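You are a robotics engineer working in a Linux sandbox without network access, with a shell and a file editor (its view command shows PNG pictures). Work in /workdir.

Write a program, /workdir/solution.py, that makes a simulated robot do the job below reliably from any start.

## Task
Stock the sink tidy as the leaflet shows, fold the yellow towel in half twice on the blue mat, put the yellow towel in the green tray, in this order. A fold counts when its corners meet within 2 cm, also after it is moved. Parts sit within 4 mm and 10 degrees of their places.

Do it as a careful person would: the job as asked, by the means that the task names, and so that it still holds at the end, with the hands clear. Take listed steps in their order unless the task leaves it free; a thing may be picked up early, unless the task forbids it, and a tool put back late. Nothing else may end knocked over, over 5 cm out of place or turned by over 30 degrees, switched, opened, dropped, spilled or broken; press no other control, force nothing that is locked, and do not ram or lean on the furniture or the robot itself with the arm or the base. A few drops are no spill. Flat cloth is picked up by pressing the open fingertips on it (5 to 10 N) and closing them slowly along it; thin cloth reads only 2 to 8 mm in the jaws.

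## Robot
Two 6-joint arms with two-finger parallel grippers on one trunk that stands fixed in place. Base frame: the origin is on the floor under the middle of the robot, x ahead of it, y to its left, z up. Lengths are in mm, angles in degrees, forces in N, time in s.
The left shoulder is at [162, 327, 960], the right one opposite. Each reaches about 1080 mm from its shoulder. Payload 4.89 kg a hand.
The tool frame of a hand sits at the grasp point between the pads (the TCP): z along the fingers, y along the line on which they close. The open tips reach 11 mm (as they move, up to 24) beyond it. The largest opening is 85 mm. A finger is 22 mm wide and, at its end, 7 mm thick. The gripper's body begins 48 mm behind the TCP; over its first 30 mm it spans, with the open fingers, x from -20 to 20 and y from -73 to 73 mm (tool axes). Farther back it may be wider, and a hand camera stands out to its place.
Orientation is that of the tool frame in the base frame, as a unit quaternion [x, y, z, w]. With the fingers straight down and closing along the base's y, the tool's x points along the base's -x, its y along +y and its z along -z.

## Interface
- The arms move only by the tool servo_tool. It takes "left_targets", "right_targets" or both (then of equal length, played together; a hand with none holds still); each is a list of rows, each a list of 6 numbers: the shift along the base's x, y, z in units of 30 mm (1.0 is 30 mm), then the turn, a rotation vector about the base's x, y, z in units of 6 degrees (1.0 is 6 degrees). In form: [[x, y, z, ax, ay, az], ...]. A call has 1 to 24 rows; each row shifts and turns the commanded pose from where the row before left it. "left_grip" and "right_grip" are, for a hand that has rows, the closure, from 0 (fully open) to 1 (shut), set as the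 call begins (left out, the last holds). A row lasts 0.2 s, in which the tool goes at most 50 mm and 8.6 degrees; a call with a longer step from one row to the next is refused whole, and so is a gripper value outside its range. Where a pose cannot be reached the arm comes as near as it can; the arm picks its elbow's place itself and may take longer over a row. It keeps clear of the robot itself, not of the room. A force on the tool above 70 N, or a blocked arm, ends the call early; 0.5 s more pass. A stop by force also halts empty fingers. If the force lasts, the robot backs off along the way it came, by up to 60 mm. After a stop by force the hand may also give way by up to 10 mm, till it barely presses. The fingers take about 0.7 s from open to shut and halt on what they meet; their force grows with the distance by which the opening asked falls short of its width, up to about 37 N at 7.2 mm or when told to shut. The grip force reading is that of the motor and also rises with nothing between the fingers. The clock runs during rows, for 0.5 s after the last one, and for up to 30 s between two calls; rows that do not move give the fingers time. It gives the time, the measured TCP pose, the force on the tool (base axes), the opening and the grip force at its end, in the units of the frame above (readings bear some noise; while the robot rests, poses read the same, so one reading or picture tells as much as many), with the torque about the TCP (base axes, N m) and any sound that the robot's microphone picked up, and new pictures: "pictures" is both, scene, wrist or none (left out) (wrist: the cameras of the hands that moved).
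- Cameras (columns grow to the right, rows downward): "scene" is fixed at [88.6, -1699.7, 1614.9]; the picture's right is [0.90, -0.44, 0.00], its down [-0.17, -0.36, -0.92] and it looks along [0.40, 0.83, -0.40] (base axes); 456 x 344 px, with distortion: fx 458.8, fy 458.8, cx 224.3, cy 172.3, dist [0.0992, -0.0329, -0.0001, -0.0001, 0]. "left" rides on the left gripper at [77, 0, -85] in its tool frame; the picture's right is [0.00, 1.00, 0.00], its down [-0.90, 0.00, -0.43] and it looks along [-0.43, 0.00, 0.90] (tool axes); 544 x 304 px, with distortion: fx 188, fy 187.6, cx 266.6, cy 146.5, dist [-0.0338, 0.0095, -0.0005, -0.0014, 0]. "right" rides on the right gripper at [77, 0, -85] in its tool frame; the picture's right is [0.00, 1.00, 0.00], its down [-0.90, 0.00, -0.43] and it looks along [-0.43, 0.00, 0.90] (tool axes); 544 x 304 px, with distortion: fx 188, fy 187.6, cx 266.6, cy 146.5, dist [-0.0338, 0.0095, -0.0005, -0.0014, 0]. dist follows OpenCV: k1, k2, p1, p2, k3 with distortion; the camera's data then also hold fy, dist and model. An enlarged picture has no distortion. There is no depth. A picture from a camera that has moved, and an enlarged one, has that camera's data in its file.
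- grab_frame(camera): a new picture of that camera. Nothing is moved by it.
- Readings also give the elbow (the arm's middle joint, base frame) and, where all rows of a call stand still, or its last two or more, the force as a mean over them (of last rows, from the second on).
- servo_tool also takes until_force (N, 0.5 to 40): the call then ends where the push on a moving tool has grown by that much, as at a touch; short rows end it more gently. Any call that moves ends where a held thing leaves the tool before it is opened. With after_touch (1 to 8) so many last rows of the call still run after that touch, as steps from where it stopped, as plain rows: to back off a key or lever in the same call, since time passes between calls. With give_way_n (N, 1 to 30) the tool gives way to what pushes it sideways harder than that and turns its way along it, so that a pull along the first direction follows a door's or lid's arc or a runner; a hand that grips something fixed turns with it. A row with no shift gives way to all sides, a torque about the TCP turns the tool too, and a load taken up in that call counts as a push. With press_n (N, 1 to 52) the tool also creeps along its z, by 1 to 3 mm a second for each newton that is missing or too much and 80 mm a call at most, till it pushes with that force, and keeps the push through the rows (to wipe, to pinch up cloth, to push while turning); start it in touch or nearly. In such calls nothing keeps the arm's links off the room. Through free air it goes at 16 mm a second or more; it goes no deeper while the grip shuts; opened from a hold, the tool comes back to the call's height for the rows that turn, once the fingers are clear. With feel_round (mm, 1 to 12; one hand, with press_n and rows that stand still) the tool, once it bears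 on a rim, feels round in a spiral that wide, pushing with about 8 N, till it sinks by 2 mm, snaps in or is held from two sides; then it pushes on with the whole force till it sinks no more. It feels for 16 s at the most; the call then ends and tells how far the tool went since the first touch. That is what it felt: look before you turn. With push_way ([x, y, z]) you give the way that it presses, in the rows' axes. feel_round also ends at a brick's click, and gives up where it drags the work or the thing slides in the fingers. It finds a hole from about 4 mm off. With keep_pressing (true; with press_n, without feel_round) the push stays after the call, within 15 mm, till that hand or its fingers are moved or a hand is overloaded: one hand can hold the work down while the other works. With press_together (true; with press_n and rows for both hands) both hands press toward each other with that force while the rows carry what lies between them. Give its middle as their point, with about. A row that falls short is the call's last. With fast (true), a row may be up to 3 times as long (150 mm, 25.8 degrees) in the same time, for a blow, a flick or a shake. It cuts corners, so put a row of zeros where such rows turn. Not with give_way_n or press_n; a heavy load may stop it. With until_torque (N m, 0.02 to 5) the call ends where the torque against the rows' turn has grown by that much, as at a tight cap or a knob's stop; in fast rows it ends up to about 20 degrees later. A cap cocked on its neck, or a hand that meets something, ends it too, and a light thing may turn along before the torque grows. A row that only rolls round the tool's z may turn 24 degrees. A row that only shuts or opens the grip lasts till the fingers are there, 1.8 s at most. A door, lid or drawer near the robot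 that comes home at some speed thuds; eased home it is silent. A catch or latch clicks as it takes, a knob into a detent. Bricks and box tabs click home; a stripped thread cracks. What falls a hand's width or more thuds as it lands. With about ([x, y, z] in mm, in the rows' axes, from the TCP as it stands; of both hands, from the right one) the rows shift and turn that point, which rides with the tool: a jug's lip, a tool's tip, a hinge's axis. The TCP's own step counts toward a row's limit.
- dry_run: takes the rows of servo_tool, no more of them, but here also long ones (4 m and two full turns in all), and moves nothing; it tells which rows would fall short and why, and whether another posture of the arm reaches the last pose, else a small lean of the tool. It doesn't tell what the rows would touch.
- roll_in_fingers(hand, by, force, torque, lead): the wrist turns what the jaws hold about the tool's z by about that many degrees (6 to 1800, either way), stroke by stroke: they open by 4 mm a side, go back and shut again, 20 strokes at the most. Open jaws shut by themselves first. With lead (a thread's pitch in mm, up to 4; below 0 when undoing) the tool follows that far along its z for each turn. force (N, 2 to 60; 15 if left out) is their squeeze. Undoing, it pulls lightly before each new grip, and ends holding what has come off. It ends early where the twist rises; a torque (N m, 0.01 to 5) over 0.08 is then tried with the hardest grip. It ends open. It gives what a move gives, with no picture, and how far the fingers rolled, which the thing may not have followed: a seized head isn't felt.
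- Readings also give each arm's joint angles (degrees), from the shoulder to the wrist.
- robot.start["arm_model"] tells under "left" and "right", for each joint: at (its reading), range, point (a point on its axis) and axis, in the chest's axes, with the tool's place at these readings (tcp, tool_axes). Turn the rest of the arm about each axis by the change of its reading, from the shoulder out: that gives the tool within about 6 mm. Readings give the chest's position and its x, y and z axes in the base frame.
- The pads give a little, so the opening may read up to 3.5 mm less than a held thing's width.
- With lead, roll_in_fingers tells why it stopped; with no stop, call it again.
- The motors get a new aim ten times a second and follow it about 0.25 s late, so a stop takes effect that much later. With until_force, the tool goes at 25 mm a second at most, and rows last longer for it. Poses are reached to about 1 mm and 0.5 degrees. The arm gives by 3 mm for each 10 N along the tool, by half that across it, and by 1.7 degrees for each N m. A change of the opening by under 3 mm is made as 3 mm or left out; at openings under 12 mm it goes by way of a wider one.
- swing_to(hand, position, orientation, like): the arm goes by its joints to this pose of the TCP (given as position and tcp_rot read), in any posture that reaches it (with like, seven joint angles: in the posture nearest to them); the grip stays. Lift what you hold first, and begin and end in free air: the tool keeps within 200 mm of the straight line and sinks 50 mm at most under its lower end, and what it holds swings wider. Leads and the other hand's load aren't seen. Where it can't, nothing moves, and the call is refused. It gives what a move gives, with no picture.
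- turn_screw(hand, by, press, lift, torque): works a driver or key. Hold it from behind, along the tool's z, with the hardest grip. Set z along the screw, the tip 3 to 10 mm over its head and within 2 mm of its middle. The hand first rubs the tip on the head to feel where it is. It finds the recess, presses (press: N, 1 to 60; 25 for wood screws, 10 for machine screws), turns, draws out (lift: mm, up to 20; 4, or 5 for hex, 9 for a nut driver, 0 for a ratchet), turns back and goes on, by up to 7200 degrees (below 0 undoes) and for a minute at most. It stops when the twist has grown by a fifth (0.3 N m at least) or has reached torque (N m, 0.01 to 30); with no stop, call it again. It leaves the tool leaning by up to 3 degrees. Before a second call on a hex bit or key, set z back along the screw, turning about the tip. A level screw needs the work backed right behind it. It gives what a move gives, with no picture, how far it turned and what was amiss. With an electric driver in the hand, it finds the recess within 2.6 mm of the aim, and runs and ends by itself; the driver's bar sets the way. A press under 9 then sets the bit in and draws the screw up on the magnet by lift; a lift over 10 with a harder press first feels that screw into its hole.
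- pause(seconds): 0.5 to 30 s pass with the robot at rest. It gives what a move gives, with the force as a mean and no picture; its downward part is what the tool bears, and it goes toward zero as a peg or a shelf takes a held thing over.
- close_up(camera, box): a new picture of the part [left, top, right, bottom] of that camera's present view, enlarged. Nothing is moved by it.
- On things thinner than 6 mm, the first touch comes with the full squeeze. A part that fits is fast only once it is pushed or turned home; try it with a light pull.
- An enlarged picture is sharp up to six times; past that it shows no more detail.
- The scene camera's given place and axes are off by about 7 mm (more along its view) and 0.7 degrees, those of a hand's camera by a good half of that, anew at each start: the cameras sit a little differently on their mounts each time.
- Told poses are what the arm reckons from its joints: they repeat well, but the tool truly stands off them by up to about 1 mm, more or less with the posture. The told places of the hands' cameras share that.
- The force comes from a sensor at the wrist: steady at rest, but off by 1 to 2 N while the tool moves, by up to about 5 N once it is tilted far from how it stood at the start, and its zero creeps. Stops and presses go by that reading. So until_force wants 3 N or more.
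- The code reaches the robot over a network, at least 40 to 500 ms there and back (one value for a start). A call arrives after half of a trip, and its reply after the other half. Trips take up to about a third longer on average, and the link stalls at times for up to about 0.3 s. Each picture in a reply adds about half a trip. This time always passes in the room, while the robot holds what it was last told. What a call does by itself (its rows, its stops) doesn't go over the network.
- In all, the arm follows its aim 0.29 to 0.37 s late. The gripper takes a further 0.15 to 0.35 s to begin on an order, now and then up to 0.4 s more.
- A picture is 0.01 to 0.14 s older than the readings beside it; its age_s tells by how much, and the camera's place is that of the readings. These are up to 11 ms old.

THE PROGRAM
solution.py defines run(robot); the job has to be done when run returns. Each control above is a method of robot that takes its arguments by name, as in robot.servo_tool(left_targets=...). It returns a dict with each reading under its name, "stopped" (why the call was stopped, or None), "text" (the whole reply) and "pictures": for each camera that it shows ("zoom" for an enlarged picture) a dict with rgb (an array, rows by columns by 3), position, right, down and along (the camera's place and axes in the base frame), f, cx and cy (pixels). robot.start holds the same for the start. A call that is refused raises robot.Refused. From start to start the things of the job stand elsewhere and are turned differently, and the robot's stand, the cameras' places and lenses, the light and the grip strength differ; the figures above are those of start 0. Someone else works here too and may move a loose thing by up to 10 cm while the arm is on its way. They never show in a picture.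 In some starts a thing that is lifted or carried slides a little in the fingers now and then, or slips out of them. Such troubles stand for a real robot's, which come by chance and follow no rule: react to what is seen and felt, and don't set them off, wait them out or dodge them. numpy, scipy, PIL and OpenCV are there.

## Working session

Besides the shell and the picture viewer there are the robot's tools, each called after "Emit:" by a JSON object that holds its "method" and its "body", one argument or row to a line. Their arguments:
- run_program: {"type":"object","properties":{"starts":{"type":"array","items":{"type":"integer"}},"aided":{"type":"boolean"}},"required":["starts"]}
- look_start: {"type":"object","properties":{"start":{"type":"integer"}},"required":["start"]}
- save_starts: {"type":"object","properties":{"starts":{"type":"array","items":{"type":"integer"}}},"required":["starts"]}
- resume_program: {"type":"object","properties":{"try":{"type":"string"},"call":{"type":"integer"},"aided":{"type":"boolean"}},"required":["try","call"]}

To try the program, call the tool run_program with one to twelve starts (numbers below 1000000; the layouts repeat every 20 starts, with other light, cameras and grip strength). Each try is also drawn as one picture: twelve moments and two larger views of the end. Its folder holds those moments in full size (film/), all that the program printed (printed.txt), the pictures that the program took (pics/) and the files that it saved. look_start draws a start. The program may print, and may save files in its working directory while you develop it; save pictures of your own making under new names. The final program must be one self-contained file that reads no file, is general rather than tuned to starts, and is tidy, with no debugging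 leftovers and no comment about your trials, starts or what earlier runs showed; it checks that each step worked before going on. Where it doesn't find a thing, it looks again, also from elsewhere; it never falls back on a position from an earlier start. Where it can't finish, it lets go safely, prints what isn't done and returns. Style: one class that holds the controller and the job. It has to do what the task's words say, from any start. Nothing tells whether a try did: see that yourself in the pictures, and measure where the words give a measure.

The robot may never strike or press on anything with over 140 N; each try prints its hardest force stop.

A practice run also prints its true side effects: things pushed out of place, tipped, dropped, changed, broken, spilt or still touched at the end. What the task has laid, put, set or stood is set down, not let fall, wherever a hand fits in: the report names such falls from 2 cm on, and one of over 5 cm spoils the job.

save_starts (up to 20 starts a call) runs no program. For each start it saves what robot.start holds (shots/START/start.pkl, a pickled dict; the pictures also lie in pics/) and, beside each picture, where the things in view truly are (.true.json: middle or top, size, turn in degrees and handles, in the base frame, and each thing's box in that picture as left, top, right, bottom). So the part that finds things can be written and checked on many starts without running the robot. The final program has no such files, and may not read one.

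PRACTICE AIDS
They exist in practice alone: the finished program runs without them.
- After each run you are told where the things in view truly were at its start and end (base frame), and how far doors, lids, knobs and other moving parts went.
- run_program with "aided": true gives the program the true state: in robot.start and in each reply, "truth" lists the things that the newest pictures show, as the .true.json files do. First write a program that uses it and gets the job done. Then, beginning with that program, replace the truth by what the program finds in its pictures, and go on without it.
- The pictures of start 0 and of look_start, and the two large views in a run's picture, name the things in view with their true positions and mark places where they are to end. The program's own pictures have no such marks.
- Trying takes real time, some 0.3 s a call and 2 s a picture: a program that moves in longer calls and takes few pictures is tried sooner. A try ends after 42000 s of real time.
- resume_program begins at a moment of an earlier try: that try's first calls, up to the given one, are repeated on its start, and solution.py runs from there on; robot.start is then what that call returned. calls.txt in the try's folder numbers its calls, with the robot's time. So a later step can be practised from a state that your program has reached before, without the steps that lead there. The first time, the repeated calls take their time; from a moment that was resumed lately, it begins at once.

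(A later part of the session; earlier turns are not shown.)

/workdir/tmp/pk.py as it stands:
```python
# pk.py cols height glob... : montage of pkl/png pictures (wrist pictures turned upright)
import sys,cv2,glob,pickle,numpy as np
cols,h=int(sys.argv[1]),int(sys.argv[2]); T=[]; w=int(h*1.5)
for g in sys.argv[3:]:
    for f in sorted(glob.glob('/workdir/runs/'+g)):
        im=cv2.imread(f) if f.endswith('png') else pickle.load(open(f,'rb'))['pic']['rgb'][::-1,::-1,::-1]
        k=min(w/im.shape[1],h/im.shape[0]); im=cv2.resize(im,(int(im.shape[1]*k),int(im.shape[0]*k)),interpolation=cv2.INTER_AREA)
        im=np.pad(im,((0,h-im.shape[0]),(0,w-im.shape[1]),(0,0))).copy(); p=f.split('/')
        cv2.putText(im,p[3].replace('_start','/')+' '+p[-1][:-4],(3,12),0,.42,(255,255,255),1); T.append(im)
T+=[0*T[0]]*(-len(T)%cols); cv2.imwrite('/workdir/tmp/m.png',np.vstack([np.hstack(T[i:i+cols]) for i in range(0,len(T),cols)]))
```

View /workdir/tmp/m.png

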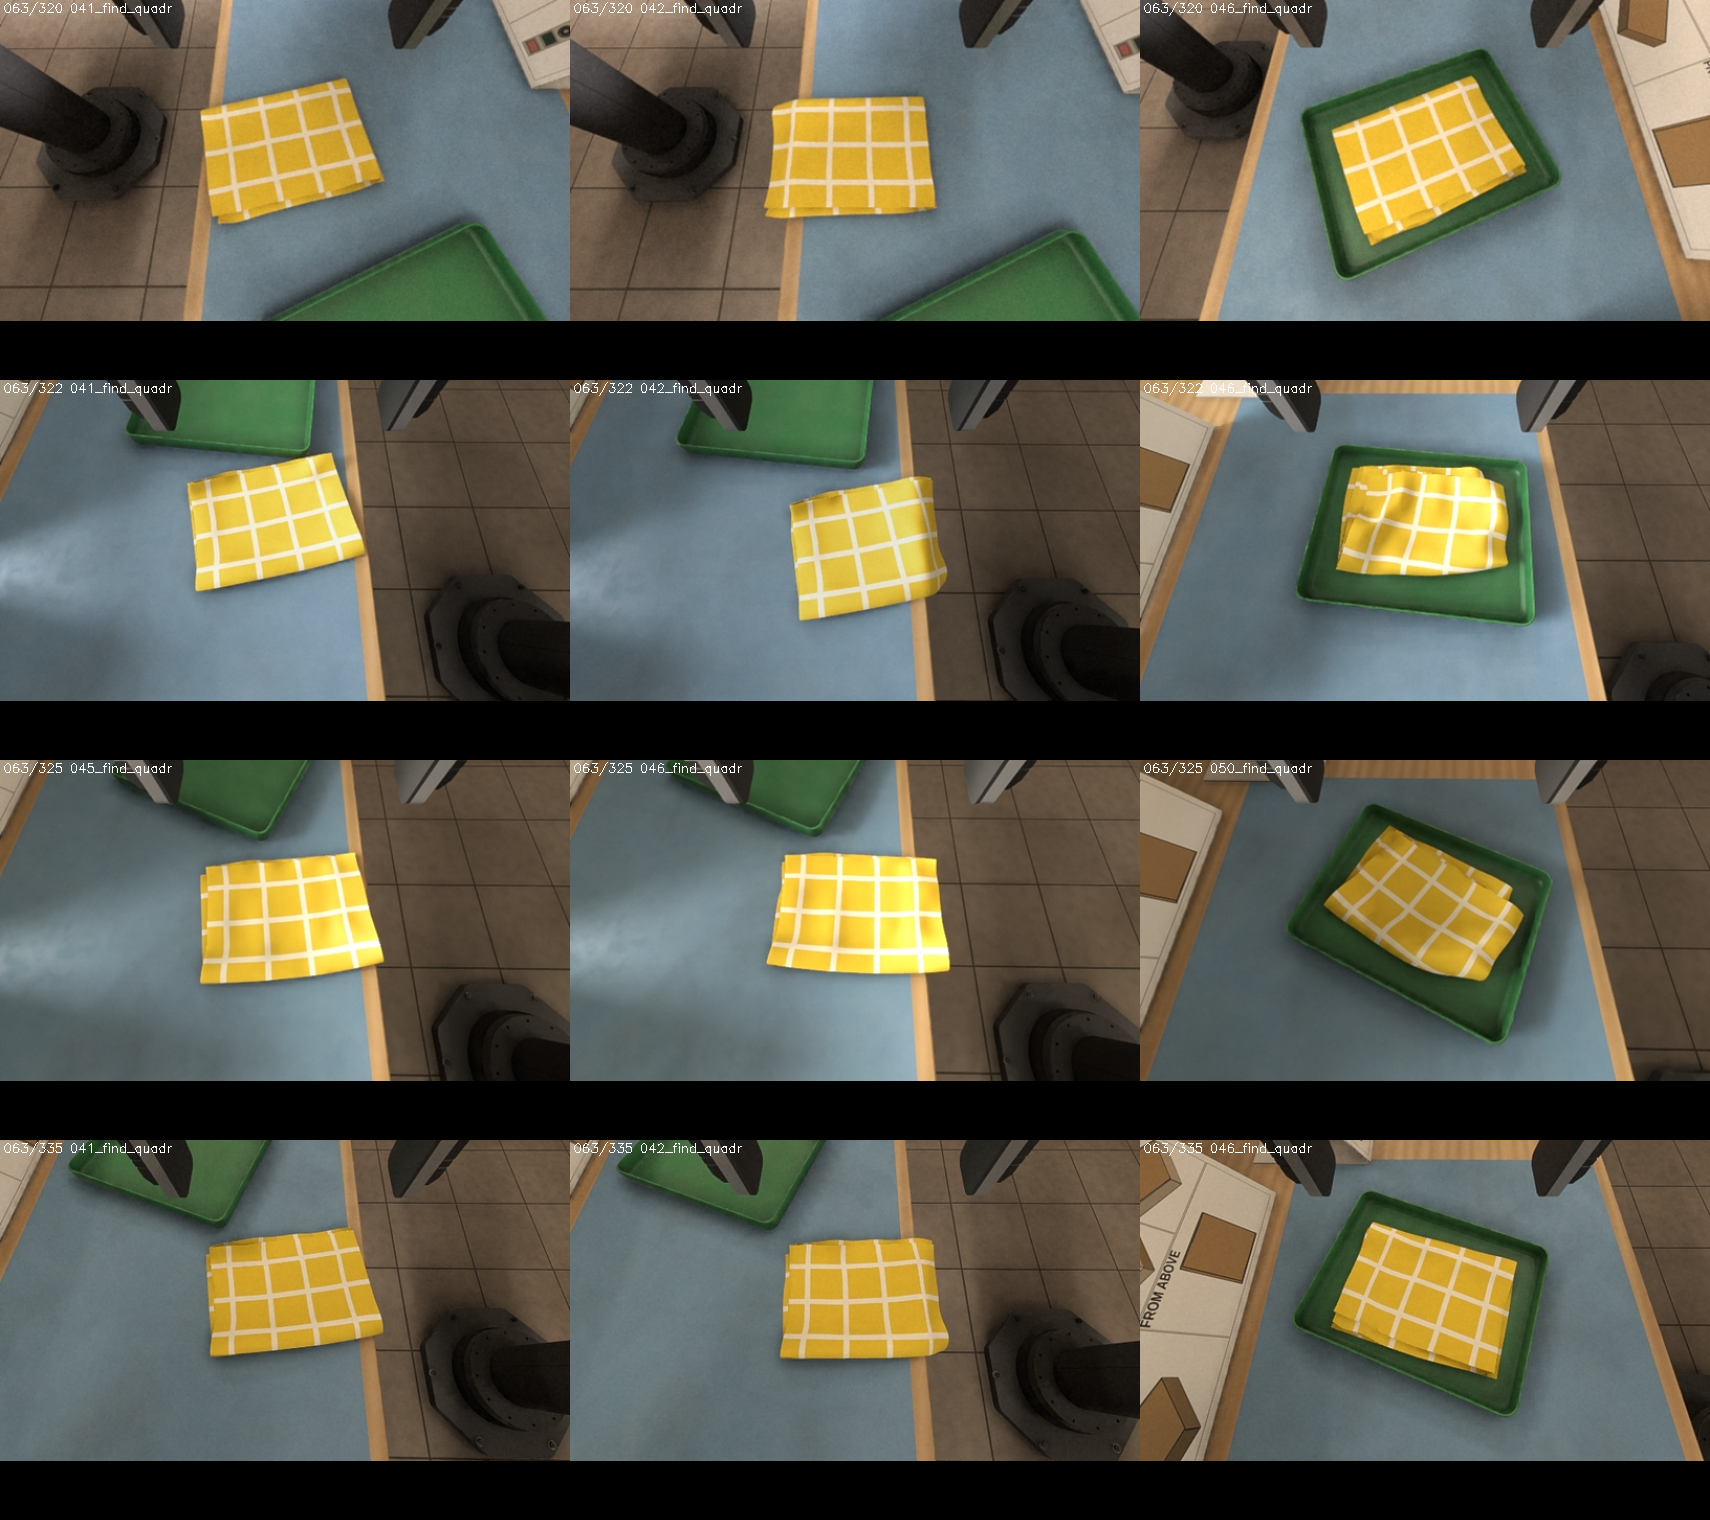

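```bash
cd /workdir; for s in 323 331; do echo "== $s"; awk '/^LANE/{f=1} f' runs/063_start$s/log.txt | grep -vE "^   press" | sed 's/, /,/g' | cut -c1-230|tail -32; done; grep -A14 FAIL runs/063_start326/log.txt | tail -16 | cut -c1-200; tail -8 runs/063_start331/calls.txt | cut -c1-250; python3 tmp/pk.py 3 380 '063_start323/*find_quad*' '063_start323/*_scoop.png' '063_start331/*find_quad*' '063_start331/*fold_twice*' '063_start331/*_end.png'
```

```text
== 323
  jaws 28 [(28.3,0.1),(28.3,0.1)]
  mv follow 239.0 {'l': [596,-281,830,13,-5,-5],'r': [868,-222,830,13,0,0]} [('l',[67,22]),('r',[68,85])] ap 21 err [0.3,0.6] gap [28.1,28.3] 
  mv travel 243.9 {'l': [430,470,1090,0,0,0]} [('l',[42,35])] ap 34 err [0.9] gap [28.1,28.3] 
  mv travel 247.5 {'r': [430,-470,1090,0,0,0]} [('r',[134,87])] ap 333 err [0.4] gap [28.1,28.3] 
  mv travel 251.4 {'l': [674,-158,1000,0,3,-3]} [('l',[50,43])] ap 267 err [0.7] gap [85.3,28.3] 
 pic 037_find_quadl call 161
SHEET find_quad [[-45,143,-21],[16,-143,0],[15,-150,5],[-50,125,-13]] 0.52 d12,d03 9 20 spread 300 t 251.4 call 161
QUAD jut_out [[139,221,3],[215,-90,4],[-75,172,17],[-2,-144,4]]
  mv travel 255.5 {'l': [430,470,1090,0,0,0]} [('l',[50,41])] ap 266 err [0.7] gap [85.3,28.3] 
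  mv travel 259.0 {'r': [563,-298,808,-77,51,12]} [('r',[59,329])] ap 327 err [0.2] gap [85.3,56.4] 
  mv scoop 261.7 {'r': [598,-282,729,-77,51,12]} [('r',[-13,317])] ap 463 err [0.3] gap [85.3,56.4] 
  mv scoop 263.2 {'r': [598,-282,758,-77,51,12]} [('r',[-14,316])] ap 463 err [0.7] gap [85.3,56.4] 
  jaws 0 [(0.0,21.1)]
SHOT scoop [[-45,143,-21],[16,-143,0],[15,-150,5],[-50,125,-13]] [('r',0,[10,-36,15]),('r',3,[1,-20,24])] 0.0 [-52,131,17] t 265.3 call 167
FAIL Trouble("the towel's corner was not gripped") Traceback (most recent call last):
  File "solution.py",line 11,in run
    j.fold_towel()
    ~~~~~~~~~~~~^^
  File "/workdir/src/cloth.py",line 643,in fold_towel
    self.fold_twice()
    ~~~~~~~~~~~~~~~^^
  File "/workdir/src/cloth.py",line 581,in fold_twice
    spots,yaws[front] = {front: self.scoop(front,goal,56)},goal[3]
                                 ~~~~~~~~~~^^^^^^^^^^^^^^^^^
  File "/workdir/dev6.py",line 72,in scoop
    try: return super().scoop(hand,*a)
                ~~~~~~~~~~~~~^^^^^^^^^
  File "/workdir/src/cloth.py",line 503,in scoop
    raise Trouble("the towel's corner was not gripped")
motion.Trouble: the towel's corner was not gripped

PEEK end [[-45,143,-21],[16,-143,0],[15,-150,5],[-50,125,-13]] 0.52
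== 331
SHEET find_quad [[-50,137,-9],[28,-146,0],[21,-149,2],[-45,119,-5]] 0.46 d12,d03 8 19 spread 294 t 274.9 call 158
QUAD jut_out [[150,181,5],[209,-75,11],[-51,139,5],[15,-145,5]]
  mv travel 279.3 {'r': [430,-470,1090,0,0,0]} [('r',[214,48])] ap 328 err [1.2] gap [28.3,85.2] 
  mv travel 282.3 {'l': [578,246,808,12,10,-51]} [('l',[59,349])] ap 332 err [0.4] gap [56.4,85.2] 
  mv scoop 285.2 {'l': [593,211,729,12,10,-51]} [('l',[-13,440])] ap 466 err [1.1] gap [56.4,85.2] 
  mv scoop 286.9 {'l': [593,211,758,12,10,-51]} [('l',[-14,438])] ap 466 err [0.8] gap [56.4,85.2] 
  jaws 0 [(2.3,42.3)]
SHOT scoop [[-40,124,36],[28,-146,0],[21,-149,2],[-37,120,34]] [('l',0,[4,1,-33]),('l',3,[2,0,-28])] 2.3 [-30,98,16] t 289.5 call 164
  mv travel 296.7 {'r': [765,270,826,192,28,4]} [('r',[77,26])] ap 98 err [1.7] gap [2.3,50.1] 
 pic 039_fold_twicer call 167
END fold_twice r ([144,174],3) []
  mv travel 298.6 {'r': [760,263,795,192,24,3]} [('r',[50,24])] ap 86 err [1.2] gap [2.3,50.1] 
  mv pinch 300.3 {'r': [760,263,763,192,24,3]} [('r',[18,26])] ap 71 err [0.7] gap [2.3,50.1] 
  mv pinch 301.6 {'r': [760,263,745,192,24,3]} [('r',[0,26])] ap 63 err [3.9] gap [2.3,50.4] 
  mv pinch 318.5 {'r': [764,243,753,193,25,-4]} [('r',[2,22])] ap 64 err [3.8] gap [2.3,8.1] 
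PINCH (2,50) {'r': ([142,131,8],[193,25,-4],8.1)} t 318.5 call 181
  mv follow 322.8 {'l': [623,51,797,18,10,-7],'r': [789,104,797,198,0,0]} [('l',[15,306]),('r',[5,13])] ap 21 err [0.1,1.8] gap [2.3,7.2] 
   ! 325.1 stopped in row 7 (right hand): the force on the tool passed its limit  ['stops so far: 1,the hardest at 70 N']
  mv follow 325.1 {'l': [631,11,753,19,13,-9],'r': [798,69,753,199,3,-12]} [('l',[39,265]),('r',[-11,12])] ap 15 err [9.7,40.8] gap [2.3,5.6] stopped in row 7 (right hand): the force
FAIL Trouble('a move ended early: stopped in row 7 (right hand): the force on the too  (-inset,13)],step=16,rest=1)
    ~~~~~~~~~~^^^^^^^^^^^^^^^^^^^^^^^^^^^^^^^^^^^^^^^^^^^^^^^^^^^^^^^^^^^^^^^
  File "/workdir/dev6.py",line 38,in glide
    super().glide(poses,way,path,**k); who=sys._getframe(1).f_code.co_name
    ~~~~~~~~~~~~~^^^^^^^^^^^^^^^^^^^^
  File "/workdir/src/cloth.py",line 238,in glide
    self.must(self.follow([{hand: (q + [*way * ahead,up,0,0,0],None) for hand,q in poses.items()} for ahead,up in path],**options))
    ~~~~~~~~~^^^^^^^^^^^^^^^^^^^^^^^^^^^^^^^^^^^^^^^^^^^^^^^^^^^^^^^^^^^^^^^^^^^^^^^^^^^^^^^^^^^^^^^^^^^^^^^^^^^^^^^^^^^^^^^^^^^^^^^^^^^^^^
  File "/workdir/src/motion.py",line 221,in must
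    raise Trouble("a move ended early: " + stopped)
motion.Trouble: a move ended early: stopped in row 7 (right hand): the force on the tool passed its limit at 70 N (the readings are from after the stop); the commanded pose is now the measured one

PEEK end [[4,-95,50],[23,-144,0],[15,-146,2],[7,-96,45]] 0.22
FAIL Trouble('a move ended early: fell short') Traceback (most recent call last):
  File "solution.py", line 13, in run
    j.put_in_tray()
    ~~~~~~~~~~~~~^^
  File "/workdir/src/cloth.py", line 630, in put_in_tray
    spot = self.scoop(hand, self.scoop_pose(corner, inward, yaw, opening), opening)
  File "/workdir/dev6.py", line 72, in scoop
    try: return super().scoop(hand,*a)
                ~~~~~~~~~~~~~^^^^^^^^^
  File "/workdir/src/cloth.py", line 499, in scoop
    self.must(self.move({hand: [goal + [*away, -10, 0, 0, 0], goal + [*away, low, 0, 0, 0], goal + [0, 0, low, 0, 0, 0]]}, step=14))
    ~~~~~~~~~^^^^^^^^^^^^^^^^^^^^^^^^^^^^^^^^^^^^^^^^^^^^^^^^^^^^^^^^^^^^^^^^^^^^^^^^^^^^^^^^^^^^^^^^^^^^^^^^^^^^^^^^^^^^^^^^^^^^^^^
  File "/workdir/src/motion.py", line 221, in must
    raise Trouble("a move ended early: " + stopped)
motion.Trouble: a move ended early: fell short
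177 311.8 s servo_tool
178 313.4 s servo_tool
179 315.6 s servo_tool
180 317.0 s servo_tool
181 318.5 s servo_tool
182 322.8 s servo_tool
183 325.1 s servo_tool
184 325.3 s grab_frame
```

View /workdir/tmp/m.png

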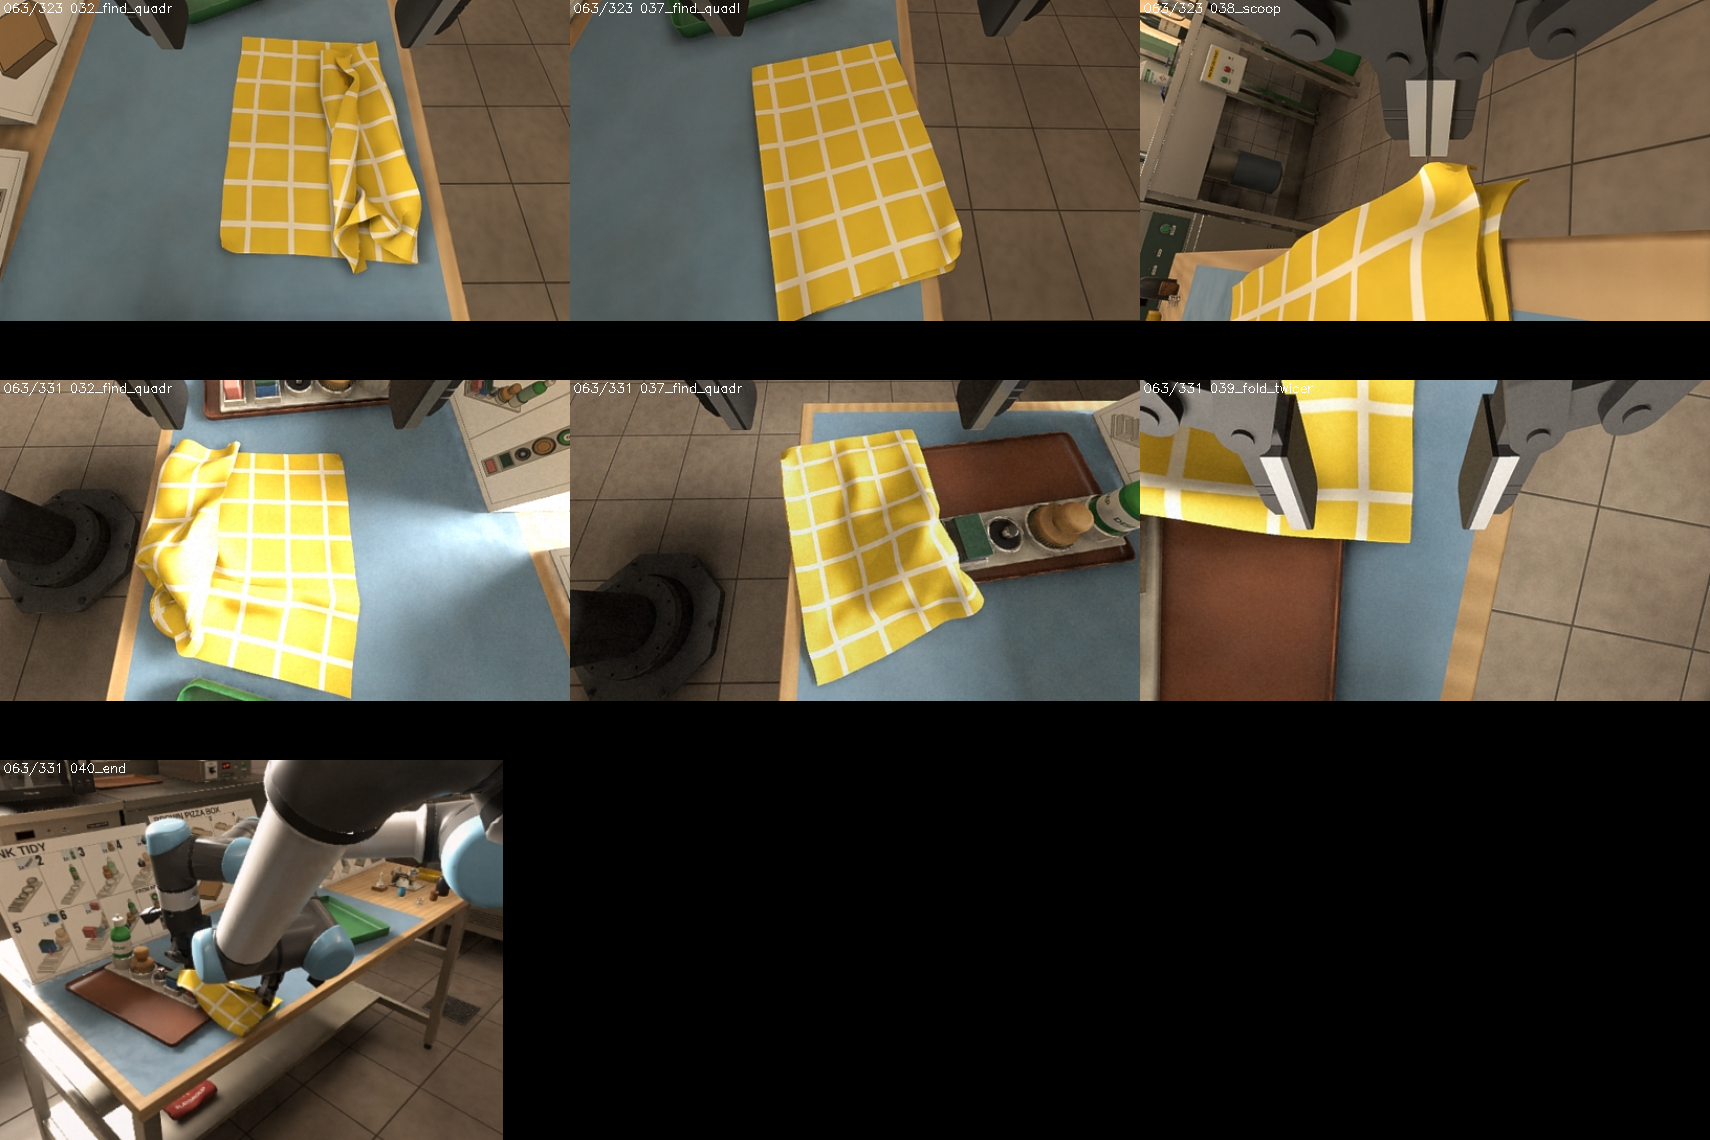

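```bash
cd /workdir; cat src/motion.py
```

```text
import numpy as np
from scipy.spatial.transform import Rotation as Rot

HANDS = ("left", "right")
SIDE = {"left": 1, "right": -1}
OTHER = {"left": "right", "right": "left"}
TABLE = 740.0
TIP = 24.0
DOWN = Rot.from_quat([0, 1, 0, 0])
STILL = [[0.0] * 6]
UP = np.array([0.0, 0.0, 1.0])


class Trouble(Exception):
    """A step did not go as planned."""


class Motion:
    # A pose is [x, y, z, yaw, lean x, lean y]: the place of the shut fingertips, the turn of the hand about
    # the vertical, and the angles by which the fingers point away from straight down.

    @staticmethod
    def heading(angle):
        return np.array([np.cos(np.radians(angle)), np.sin(np.radians(angle))])

    @staticmethod
    def bearing(v):
        return float(np.degrees(np.arctan2(v[1], v[0])))

    @staticmethod
    def unit(v):
        return np.asarray(v, float) / np.linalg.norm(v)

    @staticmethod
    def left_of(way):
        return np.array([-way[1], way[0]])

    @staticmethod
    def pose(xy, z, yaw=0.0, lean=(0.0, 0.0)):
        return np.array([xy[0], xy[1], z, yaw, lean[0], lean[1]], float)

    @staticmethod
    def rotation(q):
        q = np.asarray(q)
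        zero = np.zeros_like(q[..., 3])
        lean = Rot.from_rotvec(np.stack([q[..., 5], -q[..., 4], zero], -1), degrees=True)
        return lean * Rot.from_rotvec(np.stack([zero, zero, q[..., 3]], -1), degrees=True) * DOWN

    def where(self, hand):
        rot = Rot.from_quat(self.state[hand + "_tcp_rot"])
        z = rot.apply(UP)
        lean = z[:2] / max(1e-9, np.hypot(*z[:2])) * np.degrees(np.arccos(np.clip(-z[2], -1, 1)))
        yaw = (self.rotation([0, 0, 0, 0, *lean]) * DOWN.inv()).inv() * rot * DOWN.inv()
        joints = self.state[hand + "_joint angles"]
        rough = (joints[6] - joints[0]) * SIDE[hand]
        yaw = rough + (yaw.as_rotvec(degrees=True)[2] - rough + 180) % 360 - 180
        return np.r_[self.state[hand + "_position"] + TIP * z, yaw, lean]

    def arm(self, hand, poses, gap):
        """Balls (centres, radii) that cover the arm at each pose, and how far it is from full stretch."""
        poses = np.atleast_2d(poses)
        axes = self.rotation(poses).as_matrix()
        z, side = axes[:, :, 2], SIDE[hand]
        tcp = poses[:, :3] - TIP * z
        base = np.array([60.0, 420.0 * side, 960.0])
        wrist = tcp - 242 * z
        reach = np.maximum(np.hypot(*(wrist - base)[:, :2].T), 140)
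        turn = np.arctan2(*(wrist - base)[:, 1::-1].T) + side * np.arcsin(134 / reach)
        ahead = np.c_[np.cos(turn), np.sin(turn), 0 * turn]
        across = np.cross(UP, ahead)
        inward = -side * across
        link = np.cross(z, across)
        link /= np.linalg.norm(link, axis=1)[:, None]
        joint = wrist - 100 * link - 134 * inward
        span = np.linalg.norm(joint - base, axis=1)
        along = (joint - base) / span[:, None]
        short = np.clip(span, 60, 816)
        part = (425 ** 2 - 392 ** 2 + short ** 2) / (2 * short)
        elbow = base + along * part[:, None] + np.cross(along, across) * np.sqrt(np.maximum(425 ** 2 - part ** 2, 0))[:, None]
        half = gap / 2
        body = [(0, s * y, back, r) for s in (1, -1) for y, back, r in
                ((half + 5, 5, 12), (half + 9, -20, 14), (half * 0.55 + 28, -52, 21), (32, -80, 21))]
        body += [(0, 0, -85, 34), (0, 0, -120, 40), (0, 0, -160, 42), (0, 0, -200, 42), (0, 0, -242, 44),
                 (0, 0, -265, 42), (77, 0, -95, 27), (50, 0, -115, 22)]
        body = np.array(body, float)
        balls = [tcp[:, None] + np.einsum("nij,kj->nki", axes, body[:, :3])]
        radii = list(body[:, 3])
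        for start, end, count, radius in ((wrist - 120 * link, wrist - 40 * link, 3, 43),
                                          (joint - 15 * inward, joint + 90 * inward, 3, 43),
                                          (joint, elbow, 9, 44), (elbow, elbow + 140 * inward, 3, 62),
                                          (elbow + 138 * inward, base + 138 * inward, 7, 56)):
            balls.append(start[:, None] + (end - start)[:, None] * np.linspace(0, 1, count)[:, None])
            radii += [radius] * count
        twist = np.abs(poses[:, 3] - np.degrees(turn))
        return np.concatenate(balls, 1), np.array(radii), np.minimum(817 - span, 3 * (175 - twist))

    def room(self, hand, poses, gap):
        """The least distance, at each pose, of the arm from the room's things, and from the end of its reach."""
        balls, radii, slack = self.arm(hand, poses, gap)
        balls, radii = balls[:, :-10], radii[:-10]
        free = (balls[:, :, 2] - radii - TABLE)[:, [2, 3, *range(6, len(radii))]].min(1)
        return np.minimum(free, (self.distance(balls) - radii).min(1)), slack

    def distance(self, points):
        """How far points are from the things on the table."""
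        least = np.full(points.shape[:-1], 999.0)
        for centre, angle, size, top in self.blocks.values():
            c, s = self.heading(angle)
            d = points[..., :2] - centre
            out = np.stack([np.abs(d @ [c, s]) - size[0] / 2, np.abs(d @ [-s, c]) - size[1] / 2, points[..., 2] - top], -1)
            least = np.minimum(least, np.linalg.norm(np.maximum(out, 0), axis=-1) + np.minimum(out.max(-1), 0))
        return least

    def apart(self, left, right, gap):
        """The least distance between the arms for each pair of poses."""
        a, radii, _ = self.arm("left", left, gap)
        b = self.arm("right", right, gap)[0]
        square = (a * a).sum(-1)[:, :, None] + (b * b).sum(-1)[:, None] - 2 * a @ b.transpose(0, 2, 1)
        return (np.sqrt(np.maximum(square, 0)) - radii[:, None] - radii).min((1, 2))

    def servo(self, **order):
        self.state.update(self.robot.servo_tool(**order))
        return self.state

    def spread(self, ways, step, turn=8.2):
        """The poses, row by row, that lead the hands through their waypoints together."""
        rows = {hand: [self.where(hand)] for hand in ways}
        for goals in zip(*ways.values()):
            count = 1.0
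            for hand, goal in zip(ways, goals):
                fine = np.linspace(rows[hand][-1], goal, 9)
                rots = self.rotation(fine)
                shifts = np.linalg.norm(np.diff(fine[:, :3] - TIP * rots.apply(UP), axis=0), axis=1)
                angles = np.degrees((rots[1:] * rots[:-1].inv()).magnitude())
                count = max(count, 8 * shifts.max() / step, 8 * angles.max() / turn)
            count = int(np.ceil(count))
            for hand, goal in zip(ways, goals):
                rows[hand] += list(np.linspace(rows[hand][-1], goal, count + 1)[1:])
        return {hand: np.array(poses) for hand, poses in rows.items()}

    def move(self, ways, step=46, gap=None, rest=0, **options):
        """Leads each hand through its waypoints. Returns why the move was stopped, or None. It goes on where the
        robot only takes something to have left the fingers: the opening tells that better."""
        plan = self.spread(ways, step)
        while True:
            count = len(plan[next(iter(ways))]) - 1
            size = int(np.ceil((count + rest) / np.ceil((count + rest) / 24)))
            order = {} if gap is None else {hand + "_grip": max(0.0, 1 - gap / 85) for hand in ways}
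            for hand, poses in plan.items():
                rots = self.rotation(poses)
                shifts = np.diff(poses[:, :3] - TIP * rots.apply(UP), axis=0) / 30
                turns = (rots[1:] * rots[:-1].inv()).as_rotvec(degrees=True) / 6
                order[hand + "_targets"] = (np.c_[shifts, turns].tolist() + STILL * rest)[:size]
            stopped = self.servo(**order, **options)["stopped"]
            if stopped and "left the tool" in stopped:
                row = np.argmin(sum(np.linalg.norm(poses[:size + 1] - self.where(hand), axis=1) for hand, poses in plan.items()))
                plan = self.spread({hand: poses[min(row + 1, count):] for hand, poses in plan.items()}, step + 1)
            elif stopped:
                return stopped
            elif size < count:
                plan = {hand: poses[size:] for hand, poses in plan.items()}
            else:
                return "fell short" if max(np.linalg.norm((self.where(hand) - ways[hand][-1])[:3]) for hand in ways) > 15 else None

    def options(self, hand, q, way=None, gap=0.0, flip=False):
        """The best poses, with their costs, that lean a pose (along `way`, if one is given) or turn it by half turns
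        till it is in reach and clear."""
        outward = self.unit(q[:2] - [60, 420 * SIDE[hand]])
        way, tilts = (outward, (0, -12, 12, -24, 24)) if way is None else (way, 0)
        lean, tilt, turn = (a.ravel() for a in np.meshgrid(np.arange(-36.0, 64, 4), tilts, np.arange(-360, 361, 180) if flip else 0))
        poses = q + np.c_[np.zeros((len(lean), 3)), turn, np.outer(lean, way) + np.outer(tilt, self.left_of(way))]
        free, slack = self.room(hand, poses, gap)
        cost = np.abs(lean) + 1.3 * np.abs(tilt) + 4 * np.maximum(0, 13 - slack) + 4 * np.maximum(0, 14 - free)
        cost += flip * (np.abs(poses[:, 3]) + np.abs(poses[:, 3] - self.where(hand)[3])) / 30
        poses[:, :2] -= np.outer(np.clip(6 - slack, 0, 40), outward)
        best = np.argsort(cost)[:24]
        return poses[best], cost[best]

    def fit(self, wishes, gap=0.0, flip=False):
        """For {hand: (pose, way to lean)}: the best poses that also keep the arms apart."""
        (left, first), (right, second) = (self.options(hand, *wishes[hand], gap, flip) if hand in wishes else
                                          (self.where(hand)[None], np.zeros(1)) for hand in HANDS)
        i, j = np.indices((len(left), len(right))).reshape(2, -1)
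        k = np.argmin(first[i] + second[j] + 2 * np.maximum(0, [[10], [22]] - self.apart(left[i], right[j], gap)).sum(0))
        return {hand: q for hand, q in zip(HANDS, (left[i[k]], right[j[k]])) if hand in wishes}

    def follow(self, wishes, **options):
        """Moves through a list of wishes as fit takes them."""
        steps = [self.fit(wish, options.get("gap") or 0.0) for wish in wishes]
        return self.move({hand: [step[hand] for step in steps] for hand in steps[0]}, **options)

    def travel(self, hand, goal, gap, least=0.0):
        """Takes an empty hand to a pose: over the things on the table, clear of the other arm and no lower than `least`."""
        now, other = self.where(hand), self.where(OTHER[hand])
        home = self.unit([60, 420 * SIDE[hand]] - (now + goal)[:2] / 2)
        bow = np.array([0, 0.8, 1, 0.8, 0])
        plans = []
        for rise, wide in sorted(np.ndindex(10, 3), key=sum):
            z = max(least, min(now[2], goal[2])) + 35 * rise
            sloping = np.linspace(max(z, now[2]), max(z, goal[2]), 5)
            for heights in (sloping, sloping + 40 * bow, z):
                over = np.linspace(now, goal, 5) + 90 * wide * np.outer(bow, [*home, 0, 0, 0, 0])
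                over[:, 2] = heights
                over = [q if slack > 8 else self.options(hand, q, None, gap)[0][0] for q, slack in zip(over, self.arm(hand, over, gap)[2])]
                way = np.array([now, *over, goal])
                poses = np.linspace(way[:-1], way[1:], 10, axis=1).reshape(-1, 6)
                free, slack = self.room(hand, poses[10:-10], gap)
                pair = (poses, other[None]) if hand == "left" else (other[None], poses)
                fault = max(0, 12 - free.min()) + max(0, 10 - self.apart(*pair, gap)[1:-1].min()) + max(0, 2 - slack.min())
                plans.append((40 * fault + np.linalg.norm(np.diff(way[:, :3], axis=0), axis=1).sum(), way))
            if min(cost for cost, _ in plans) < np.abs(goal - now)[:3].sum() + 70 * (rise + wide):
                break
        way = min(plans, key=lambda plan: plan[0])[1]
        bends = np.abs(np.diff(way, 2, axis=0)).max(1) > 1e-6
        way = [q for q, before, bend in zip(way[1:], way, [*bends, True]) if bend and np.abs(q - before).max() > 1]
        self.must(self.move({hand: way or [goal]}, gap=gap, rest=1))

    @staticmethod
    def must(stopped):
        if stopped and "left the tool" not in stopped:
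            raise Trouble("a move ended early: " + stopped)

    def park(self, hand):
        """Takes an empty hand out of the way; first the other one, if that has come over to its side."""
        rests = {arm: self.pose((430, 470 * SIDE[arm]), 1090) for arm in HANDS}
        if np.linalg.norm((self.where(hand) - rests[hand])[:3]) > 30:
            for arm in (OTHER[hand], hand) if self.where(OTHER[hand])[1] * SIDE[hand] > 100 else (hand,):
                self.travel(arm, rests[arm], self.state[arm + "_finger_gap"])

    def jaws(self, hands, gap, rows=1):
        order = {hand + "_targets": STILL * rows for hand in hands}
        self.servo(**order, **{hand + "_grip": max(0.0, 1 - gap / 85) for hand in hands})
```

```bash
cd /workdir; sed -n 1,175p src/sight.py; cat tmp/ov.py; grep -E "^(CAL|BRINK|TAIL|END|QUAD)" runs/063_start323/log.txt | cut -c1-200
```

```text
import itertools
import cv2
from motion import *

# Colours as the hand cameras show them; several for one name cover shade and glare.
COLOURS = {
    "mat": [(105, 122, 130), (110, 140, 165), (62, 72, 72), (200, 220, 232)],
    "brown": [(108, 63, 43), (48, 27, 19), (165, 100, 72), (130, 92, 80)],
    "white": [(165, 146, 122), (95, 85, 72), (190, 184, 175), (205, 187, 160)],
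    "wood": [(180, 128, 74), (120, 82, 46), (240, 190, 125)],
    "yellow": [(185, 145, 28), (110, 82, 10), (250, 222, 75)],
    "green": [(58, 115, 52), (28, 52, 18), (100, 150, 95)],
    "moss": [(56, 79, 59), (32, 46, 35), (100, 125, 100)],
    "blue": [(50, 75, 115), (28, 36, 55)],
    "pink": [(240, 150, 128), (165, 92, 78), (254, 195, 172), (225, 180, 168), (250, 208, 186)],
    "glare": [(254, 246, 224), (254, 228, 205), (245, 242, 235)],
    "black": [(34, 30, 28), (58, 56, 56)],
}
# The parts in the leaflet's order: colours, the ratio of width to length if it is a block, the profile
# (height, radius or half length), the height of the fingertips and the width in the grip, its socket's
# place along the tidy and rim height, and by how much rounded edges make the socket seem too near.
PARTS = {
    "bottle": (("green",), None, [(2, 22), (38, 22), (68, 22), (86, 22), (104, 11), (120, 11), (120, 3), (128, 3)], 62, 44, 109.6, 37, 0.8),
    "brush": (("wood",), None, [(0, 24.5), (22, 24.5), (23.5, 26), (30, 25), (33, 11), (43, 13), (49, 16.5), (61, 16)], 19, 49, 46.3, 21, 0.4),
    "stopper": (("black",), None, [(1, 15.5), (10, 18), (10, 7), (32, 7)], 18, 14, -12.1, 21, 0.6),
    "block": (("moss",), 2 / 3, [(0, 24), (34, 24), (42, 24)], 14.5, 48, -64.0, 22, 2.1),
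    "soap": (("pink", "glare"), 1 / 2, [(2, 23.5), (38, 23.5)], 19, 48, -115.0, 22, 1.2),
}
FINGER = (77, 70, 63)
FOOT = TABLE + 4
SEAT = FOOT + 7


class Sight:
    @staticmethod
    def project(picture, points):
        """The pixels at which a picture shows points."""
        seen = (np.asarray(points, float) - picture["position"]) @ np.c_[picture["right"], picture["down"], picture["along"]]
        depth = np.maximum(seen[..., 2], 1.0)
        x, y = seen[..., 0] / depth, seen[..., 1] / depth
        if picture.get("dist") is not None:
            k1, k2, p1, p2, k3 = picture["dist"]
            r2 = np.minimum(x * x + y * y, 4.0)
            gain = 1 + r2 * (k1 + r2 * (k2 + r2 * k3))
            x, y = x * gain + 2 * p1 * x * y + p2 * (r2 + 2 * x * x), y * gain + p1 * (r2 + 2 * y * y) + 2 * p2 * x * y
        return np.stack([picture["f"] * x + picture["cx"], picture.get("fy", picture["f"]) * y + picture["cy"]], -1)

    @staticmethod
    def sample(image, pixels, border=cv2.BORDER_CONSTANT):
        """An image's values at an array (rows, columns, 2) of pixels."""
        return cv2.remap(image, np.clip(pixels, -9999, 9999).astype(np.float32), None, cv2.INTER_LINEAR, borderMode=border)

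    @staticmethod
    def lines(*strokes, pitch=2.0):
        """Points along strokes (lists of corners), and the stroke's direction at each."""
        points, ways = [], []
        for stroke in strokes:
            stroke = np.asarray(stroke, float)
            for a, b in zip(stroke, stroke[1:]):
                length = max(np.linalg.norm(b - a), 1e-6)
                count = max(1, round(length / pitch))
                points += list(a + np.outer((np.arange(count) + 0.5) / count, b - a))
                ways += [(b - a) / length] * count
        return np.array(points), np.array(ways)

    @staticmethod
    def placed(points, places):
        """A thing's own points in the base frame, for each of its places [x, y, yaw]."""
        places = np.atleast_2d(places)
        c, s = np.cos(np.radians(places[:, 2:3])), np.sin(np.radians(places[:, 2:3]))
        x, y, z = np.asarray(points, float).T
        return np.stack([places[:, :1] + c * x - s * y, places[:, 1:2] + s * x + c * y, 0 * c + z], -1)

    def contrast(self, picture, outline, put, tries, blur):
        """How well an outline (points, directions) lies on a picture's edges, seen with a blur of so many mm.
        put(points, tries) places the points for each row of parameters."""
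        points, ways = outline
        pixels = self.project(picture, put(points, tries))
        middle = tries[[len(tries) // 2]]
        along = self.project(picture, put(points + ways, middle))[0] - self.project(picture, put(points, middle))[0]
        lengths = np.maximum(np.linalg.norm(along, axis=1), 1e-6)
        reach = max(1.0, blur * np.median(lengths))
        normals = reach * along[:, ::-1] * [1, -1] / lengths[:, None]
        soft = cv2.GaussianBlur(np.log(picture["rgb"].astype(np.float32) + 12), (0, 0), max(0.8, reach / 2))
        a, b = (self.sample(soft, pixels + side * normals, cv2.BORDER_REPLICATE) for side in (1, -1))
        return ((np.sqrt(np.linalg.norm(a - b, axis=-1) + 0.03) - 0.33) * self.sample(picture["clear"], pixels)).mean(1)

    def snap(self, picture, outline, put, start, spans):
        """The parameters within about `spans` of `start` that lay an outline best on the edges, and its contrast."""
        steps = [np.linspace(-span, span, 7) if span else [0.0] for span in spans]
        grid = np.stack(np.meshgrid(*steps), -1).reshape(-1, len(spans))
        best = np.array(start, float)
        for shrink in 0.5 ** np.arange(int(np.log2(spans[0] / 0.2)) + 1):
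            tries = best + grid * shrink
            scores = self.contrast(picture, outline, put, tries, spans[0] * shrink / 4)
            best = tries[np.argmax(scores)]
        return best, scores.max()

    def calibrate(self, hand):
        """Finds how the camera sits off its given place by where it shows the pads of the open fingers."""
        rot, tcp = self.tool(hand)
        inner = self.state[hand + "_finger_gap"] / 2 + 0.2
        strokes = []
        for y, thick in ((inner, 6.15), (-inner, -6.15)):
            strokes += [[(-11.35, y, -22), (-11.35, y, 4)], [(-5, y, 10.8), (5, y, 10.8)],
                        [(11.35, y + thick, -22), (11.35, y + thick, 4)]]
            strokes += [[(10, y + 0.25 * thick, 8.15), (10, y + 0.85 * thick, 8.15)]] * 5
        outline = self.lines(*strokes, pitch=1.0)
        picture = self.look(hand, rot.apply([(15, 58, 20), (15, -58, 20), (0, 0, -45)]) + tcp, raw=True)

        def put(points, tries):
            seen = rot.apply(points) + tcp - picture["position"] - rot.apply(tries[:, :3])[:, None]
            return picture["position"] + seen - np.radians(tries[:, 3, None, None]) * np.cross(picture["along"], seen)

        rough, _ = self.snap(picture, outline, put, np.zeros(4), (11, 11, 11, 0))
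        fit = self.snap(picture, outline, put, rough, (2, 2, 2, 1))
        self.mounts[hand] = max(self.mounts[hand], fit, key=lambda mount: mount[1])

    def tool(self, hand):
        return Rot.from_quat(self.state[hand + "_tcp_rot"]), np.array(self.state[hand + "_position"])

    def look(self, hand, points=None, raw=False):
        """A picture of that hand's camera, enlarged to show the points, with the camera's true place."""
        rot, tcp = self.tool(hand)
        if points is None:
            picture = self.robot.grab_frame(camera=hand)["pictures"][hand]
        else:
            lens = self.robot.start["pictures"][hand]
            then = Rot.from_quat(self.robot.start[hand + "_tcp_rot"]) * rot.inv()
            pixels = self.project(lens, then.apply(np.asarray(points) - tcp) + self.robot.start[hand + "_position"])
            limit = lens["rgb"].shape[1::-1]
            low = np.clip(pixels.min(0) - 4, 0, np.subtract(limit, 30))
            high = np.clip(pixels.max(0) + 4, low + 30, limit)
            picture = self.robot.close_up(camera=hand, box=[int(v) for v in (*low, *high)])["pictures"]["zoom"]
        mount = np.zeros(4) if raw else self.mounts[hand][0]
        roll = Rot.from_rotvec(np.multiply(picture["along"], mount[3]), degrees=True)
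        picture = dict(picture, position=picture["position"] + rot.apply(mount[:3]), hand=hand,
                       right=roll.apply(picture["right"]), down=roll.apply(picture["down"]),
                       clear=np.ones(picture["rgb"].shape[:2], np.float32))
        half = self.state[hand + "_finger_gap"] / 2
        tip = TIP + 1 - 13 * (half / 42.5) ** 2
        finger = [(12, half - 1, half + 8, tip), (14, half - 1, half + 19, tip - 12), (22, half - 1, half + 45, -45)]
        for side, levels in () if raw else ((1, finger), (-1, finger), (1, [(25, -85, 85, -38), (25, -85, 85, -65)])):
            corners = [(i * x, side * y, z) for x, *ys, z in levels for y in ys for i in (1, -1)]
            self.hide(picture, rot.apply(corners) + tcp)
        return picture

    def hide(self, picture, corners):
        """Marks the part of a picture that a body with these corners covers."""
        cv2.fillConvexPoly(picture["clear"], cv2.convexHull(self.project(picture, corners).astype(np.int32)), 0.0)

    @staticmethod
    def shares(rgb):
        """For each colour's name, how surely each pixel has it."""
        def features(colour):
            level = np.log(np.asarray(colour, np.float32) + 10)
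            return np.stack([1.5 * (level[..., 0] - level[..., 1]), level[..., 2] - level[..., 1], 0.25 * level.mean(-1)], -1)

        seen = features(cv2.GaussianBlur(rgb, (0, 0), 0.8))
        off = np.array([np.min([((seen - features(c)) ** 2).sum(-1) for c in shades], 0) for shades in COLOURS.values()])
        weights = np.exp(-(off - off.min(0)) / 0.008)
        return dict(zip(COLOURS, (weights / weights.sum(0)).astype(np.float32)))

    def tint(self, picture, names):
        if "shares" not in picture:
            picture["shares"] = self.shares(picture["rgb"] * self.gains[picture["hand"]])
        return picture["clear"] * sum(picture["shares"][name] for name in names)

    def balance(self, picture):
        """Takes a camera's colour cast from how it shows the open fingers, and then more finely from the mat."""
        def match(colour, pixels, most):
            gains = colour / np.median(pixels.reshape(-1, 3) + 0.1, 0)
            self.gains[picture["hand"]] = np.clip(gains / gains.mean(), 1 - most, 1 + most).astype(np.float32)
            picture.pop("shares", None)

import sys,pickle,glob; sys.path[:0]=['/workdir','/workdir/src']
from dev5 import *
class J(Motion,Sight,Tidy): pass
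def load(f):
    D=pickle.load(open(f,'rb')); j=J(); vars(j).update(D['me']); j.state=D['state']; return j,D['pic'],{t['name']:t for t in D['truth'] or []}
def draw(j,p,pts,im,col,k=1):
    for u in j.project(p,pts).reshape(-1,2): cv2.circle(im,(int(round((u[0]+.5)*k-.5)),int(round((u[1]+.5)*k-.5))),1,col,-1)
if __name__=='__main__':
    ims=[]
    for f in sys.argv[1:]:
        j,p,T=load(glob.glob('/workdir/runs/'+f)[0]); k=800/p['rgb'].shape[1]; im=cv2.resize(p['rgb'],None,fx=k,fy=k,interpolation=cv2.INTER_CUBIC)
        t=T['white sink tidy']; print(p['rgb'].shape,p['f'])
        draw(j,p,j.placed(j.tidy_outline()[0],[*t['centre'][:2],j.near_turn(t['yaw']+90,j.tidy[2],180) if hasattr(j,'near_turn') else j.tidy[2]]),im,(255,0,0),k)
        ims.append(cv2.copyMakeBorder(im,0,max(0,750-im.shape[0]),0,0,0)[:750])
    cv2.imwrite('/workdir/tmp/m.png',np.hstack(ims)[:,:,::-1])
BRINK [678.5, -242.5] [678.2, -230.3] 89.9 0.24
QUAD flatten [[249, 118, 7], [238, -176, 3], [22, 130, 12], [29, -165, 3]]
END take_edge l ([241, 133], 12) [(3, [0, -19, 12])]
END take_edge r ([238, -175], 2) [(2, [0, -1, 0])]
TAIL {'r': [14, -146], 'l': [-50, 137]} 1.6 ahead [-2, 1] [[-44, 143, -20], [16, -142, 6]]
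QUAD jut_out [[139, 221, 3], [215, -90, 4], [-75, 172, 17], [-2, -144, 4]]
```

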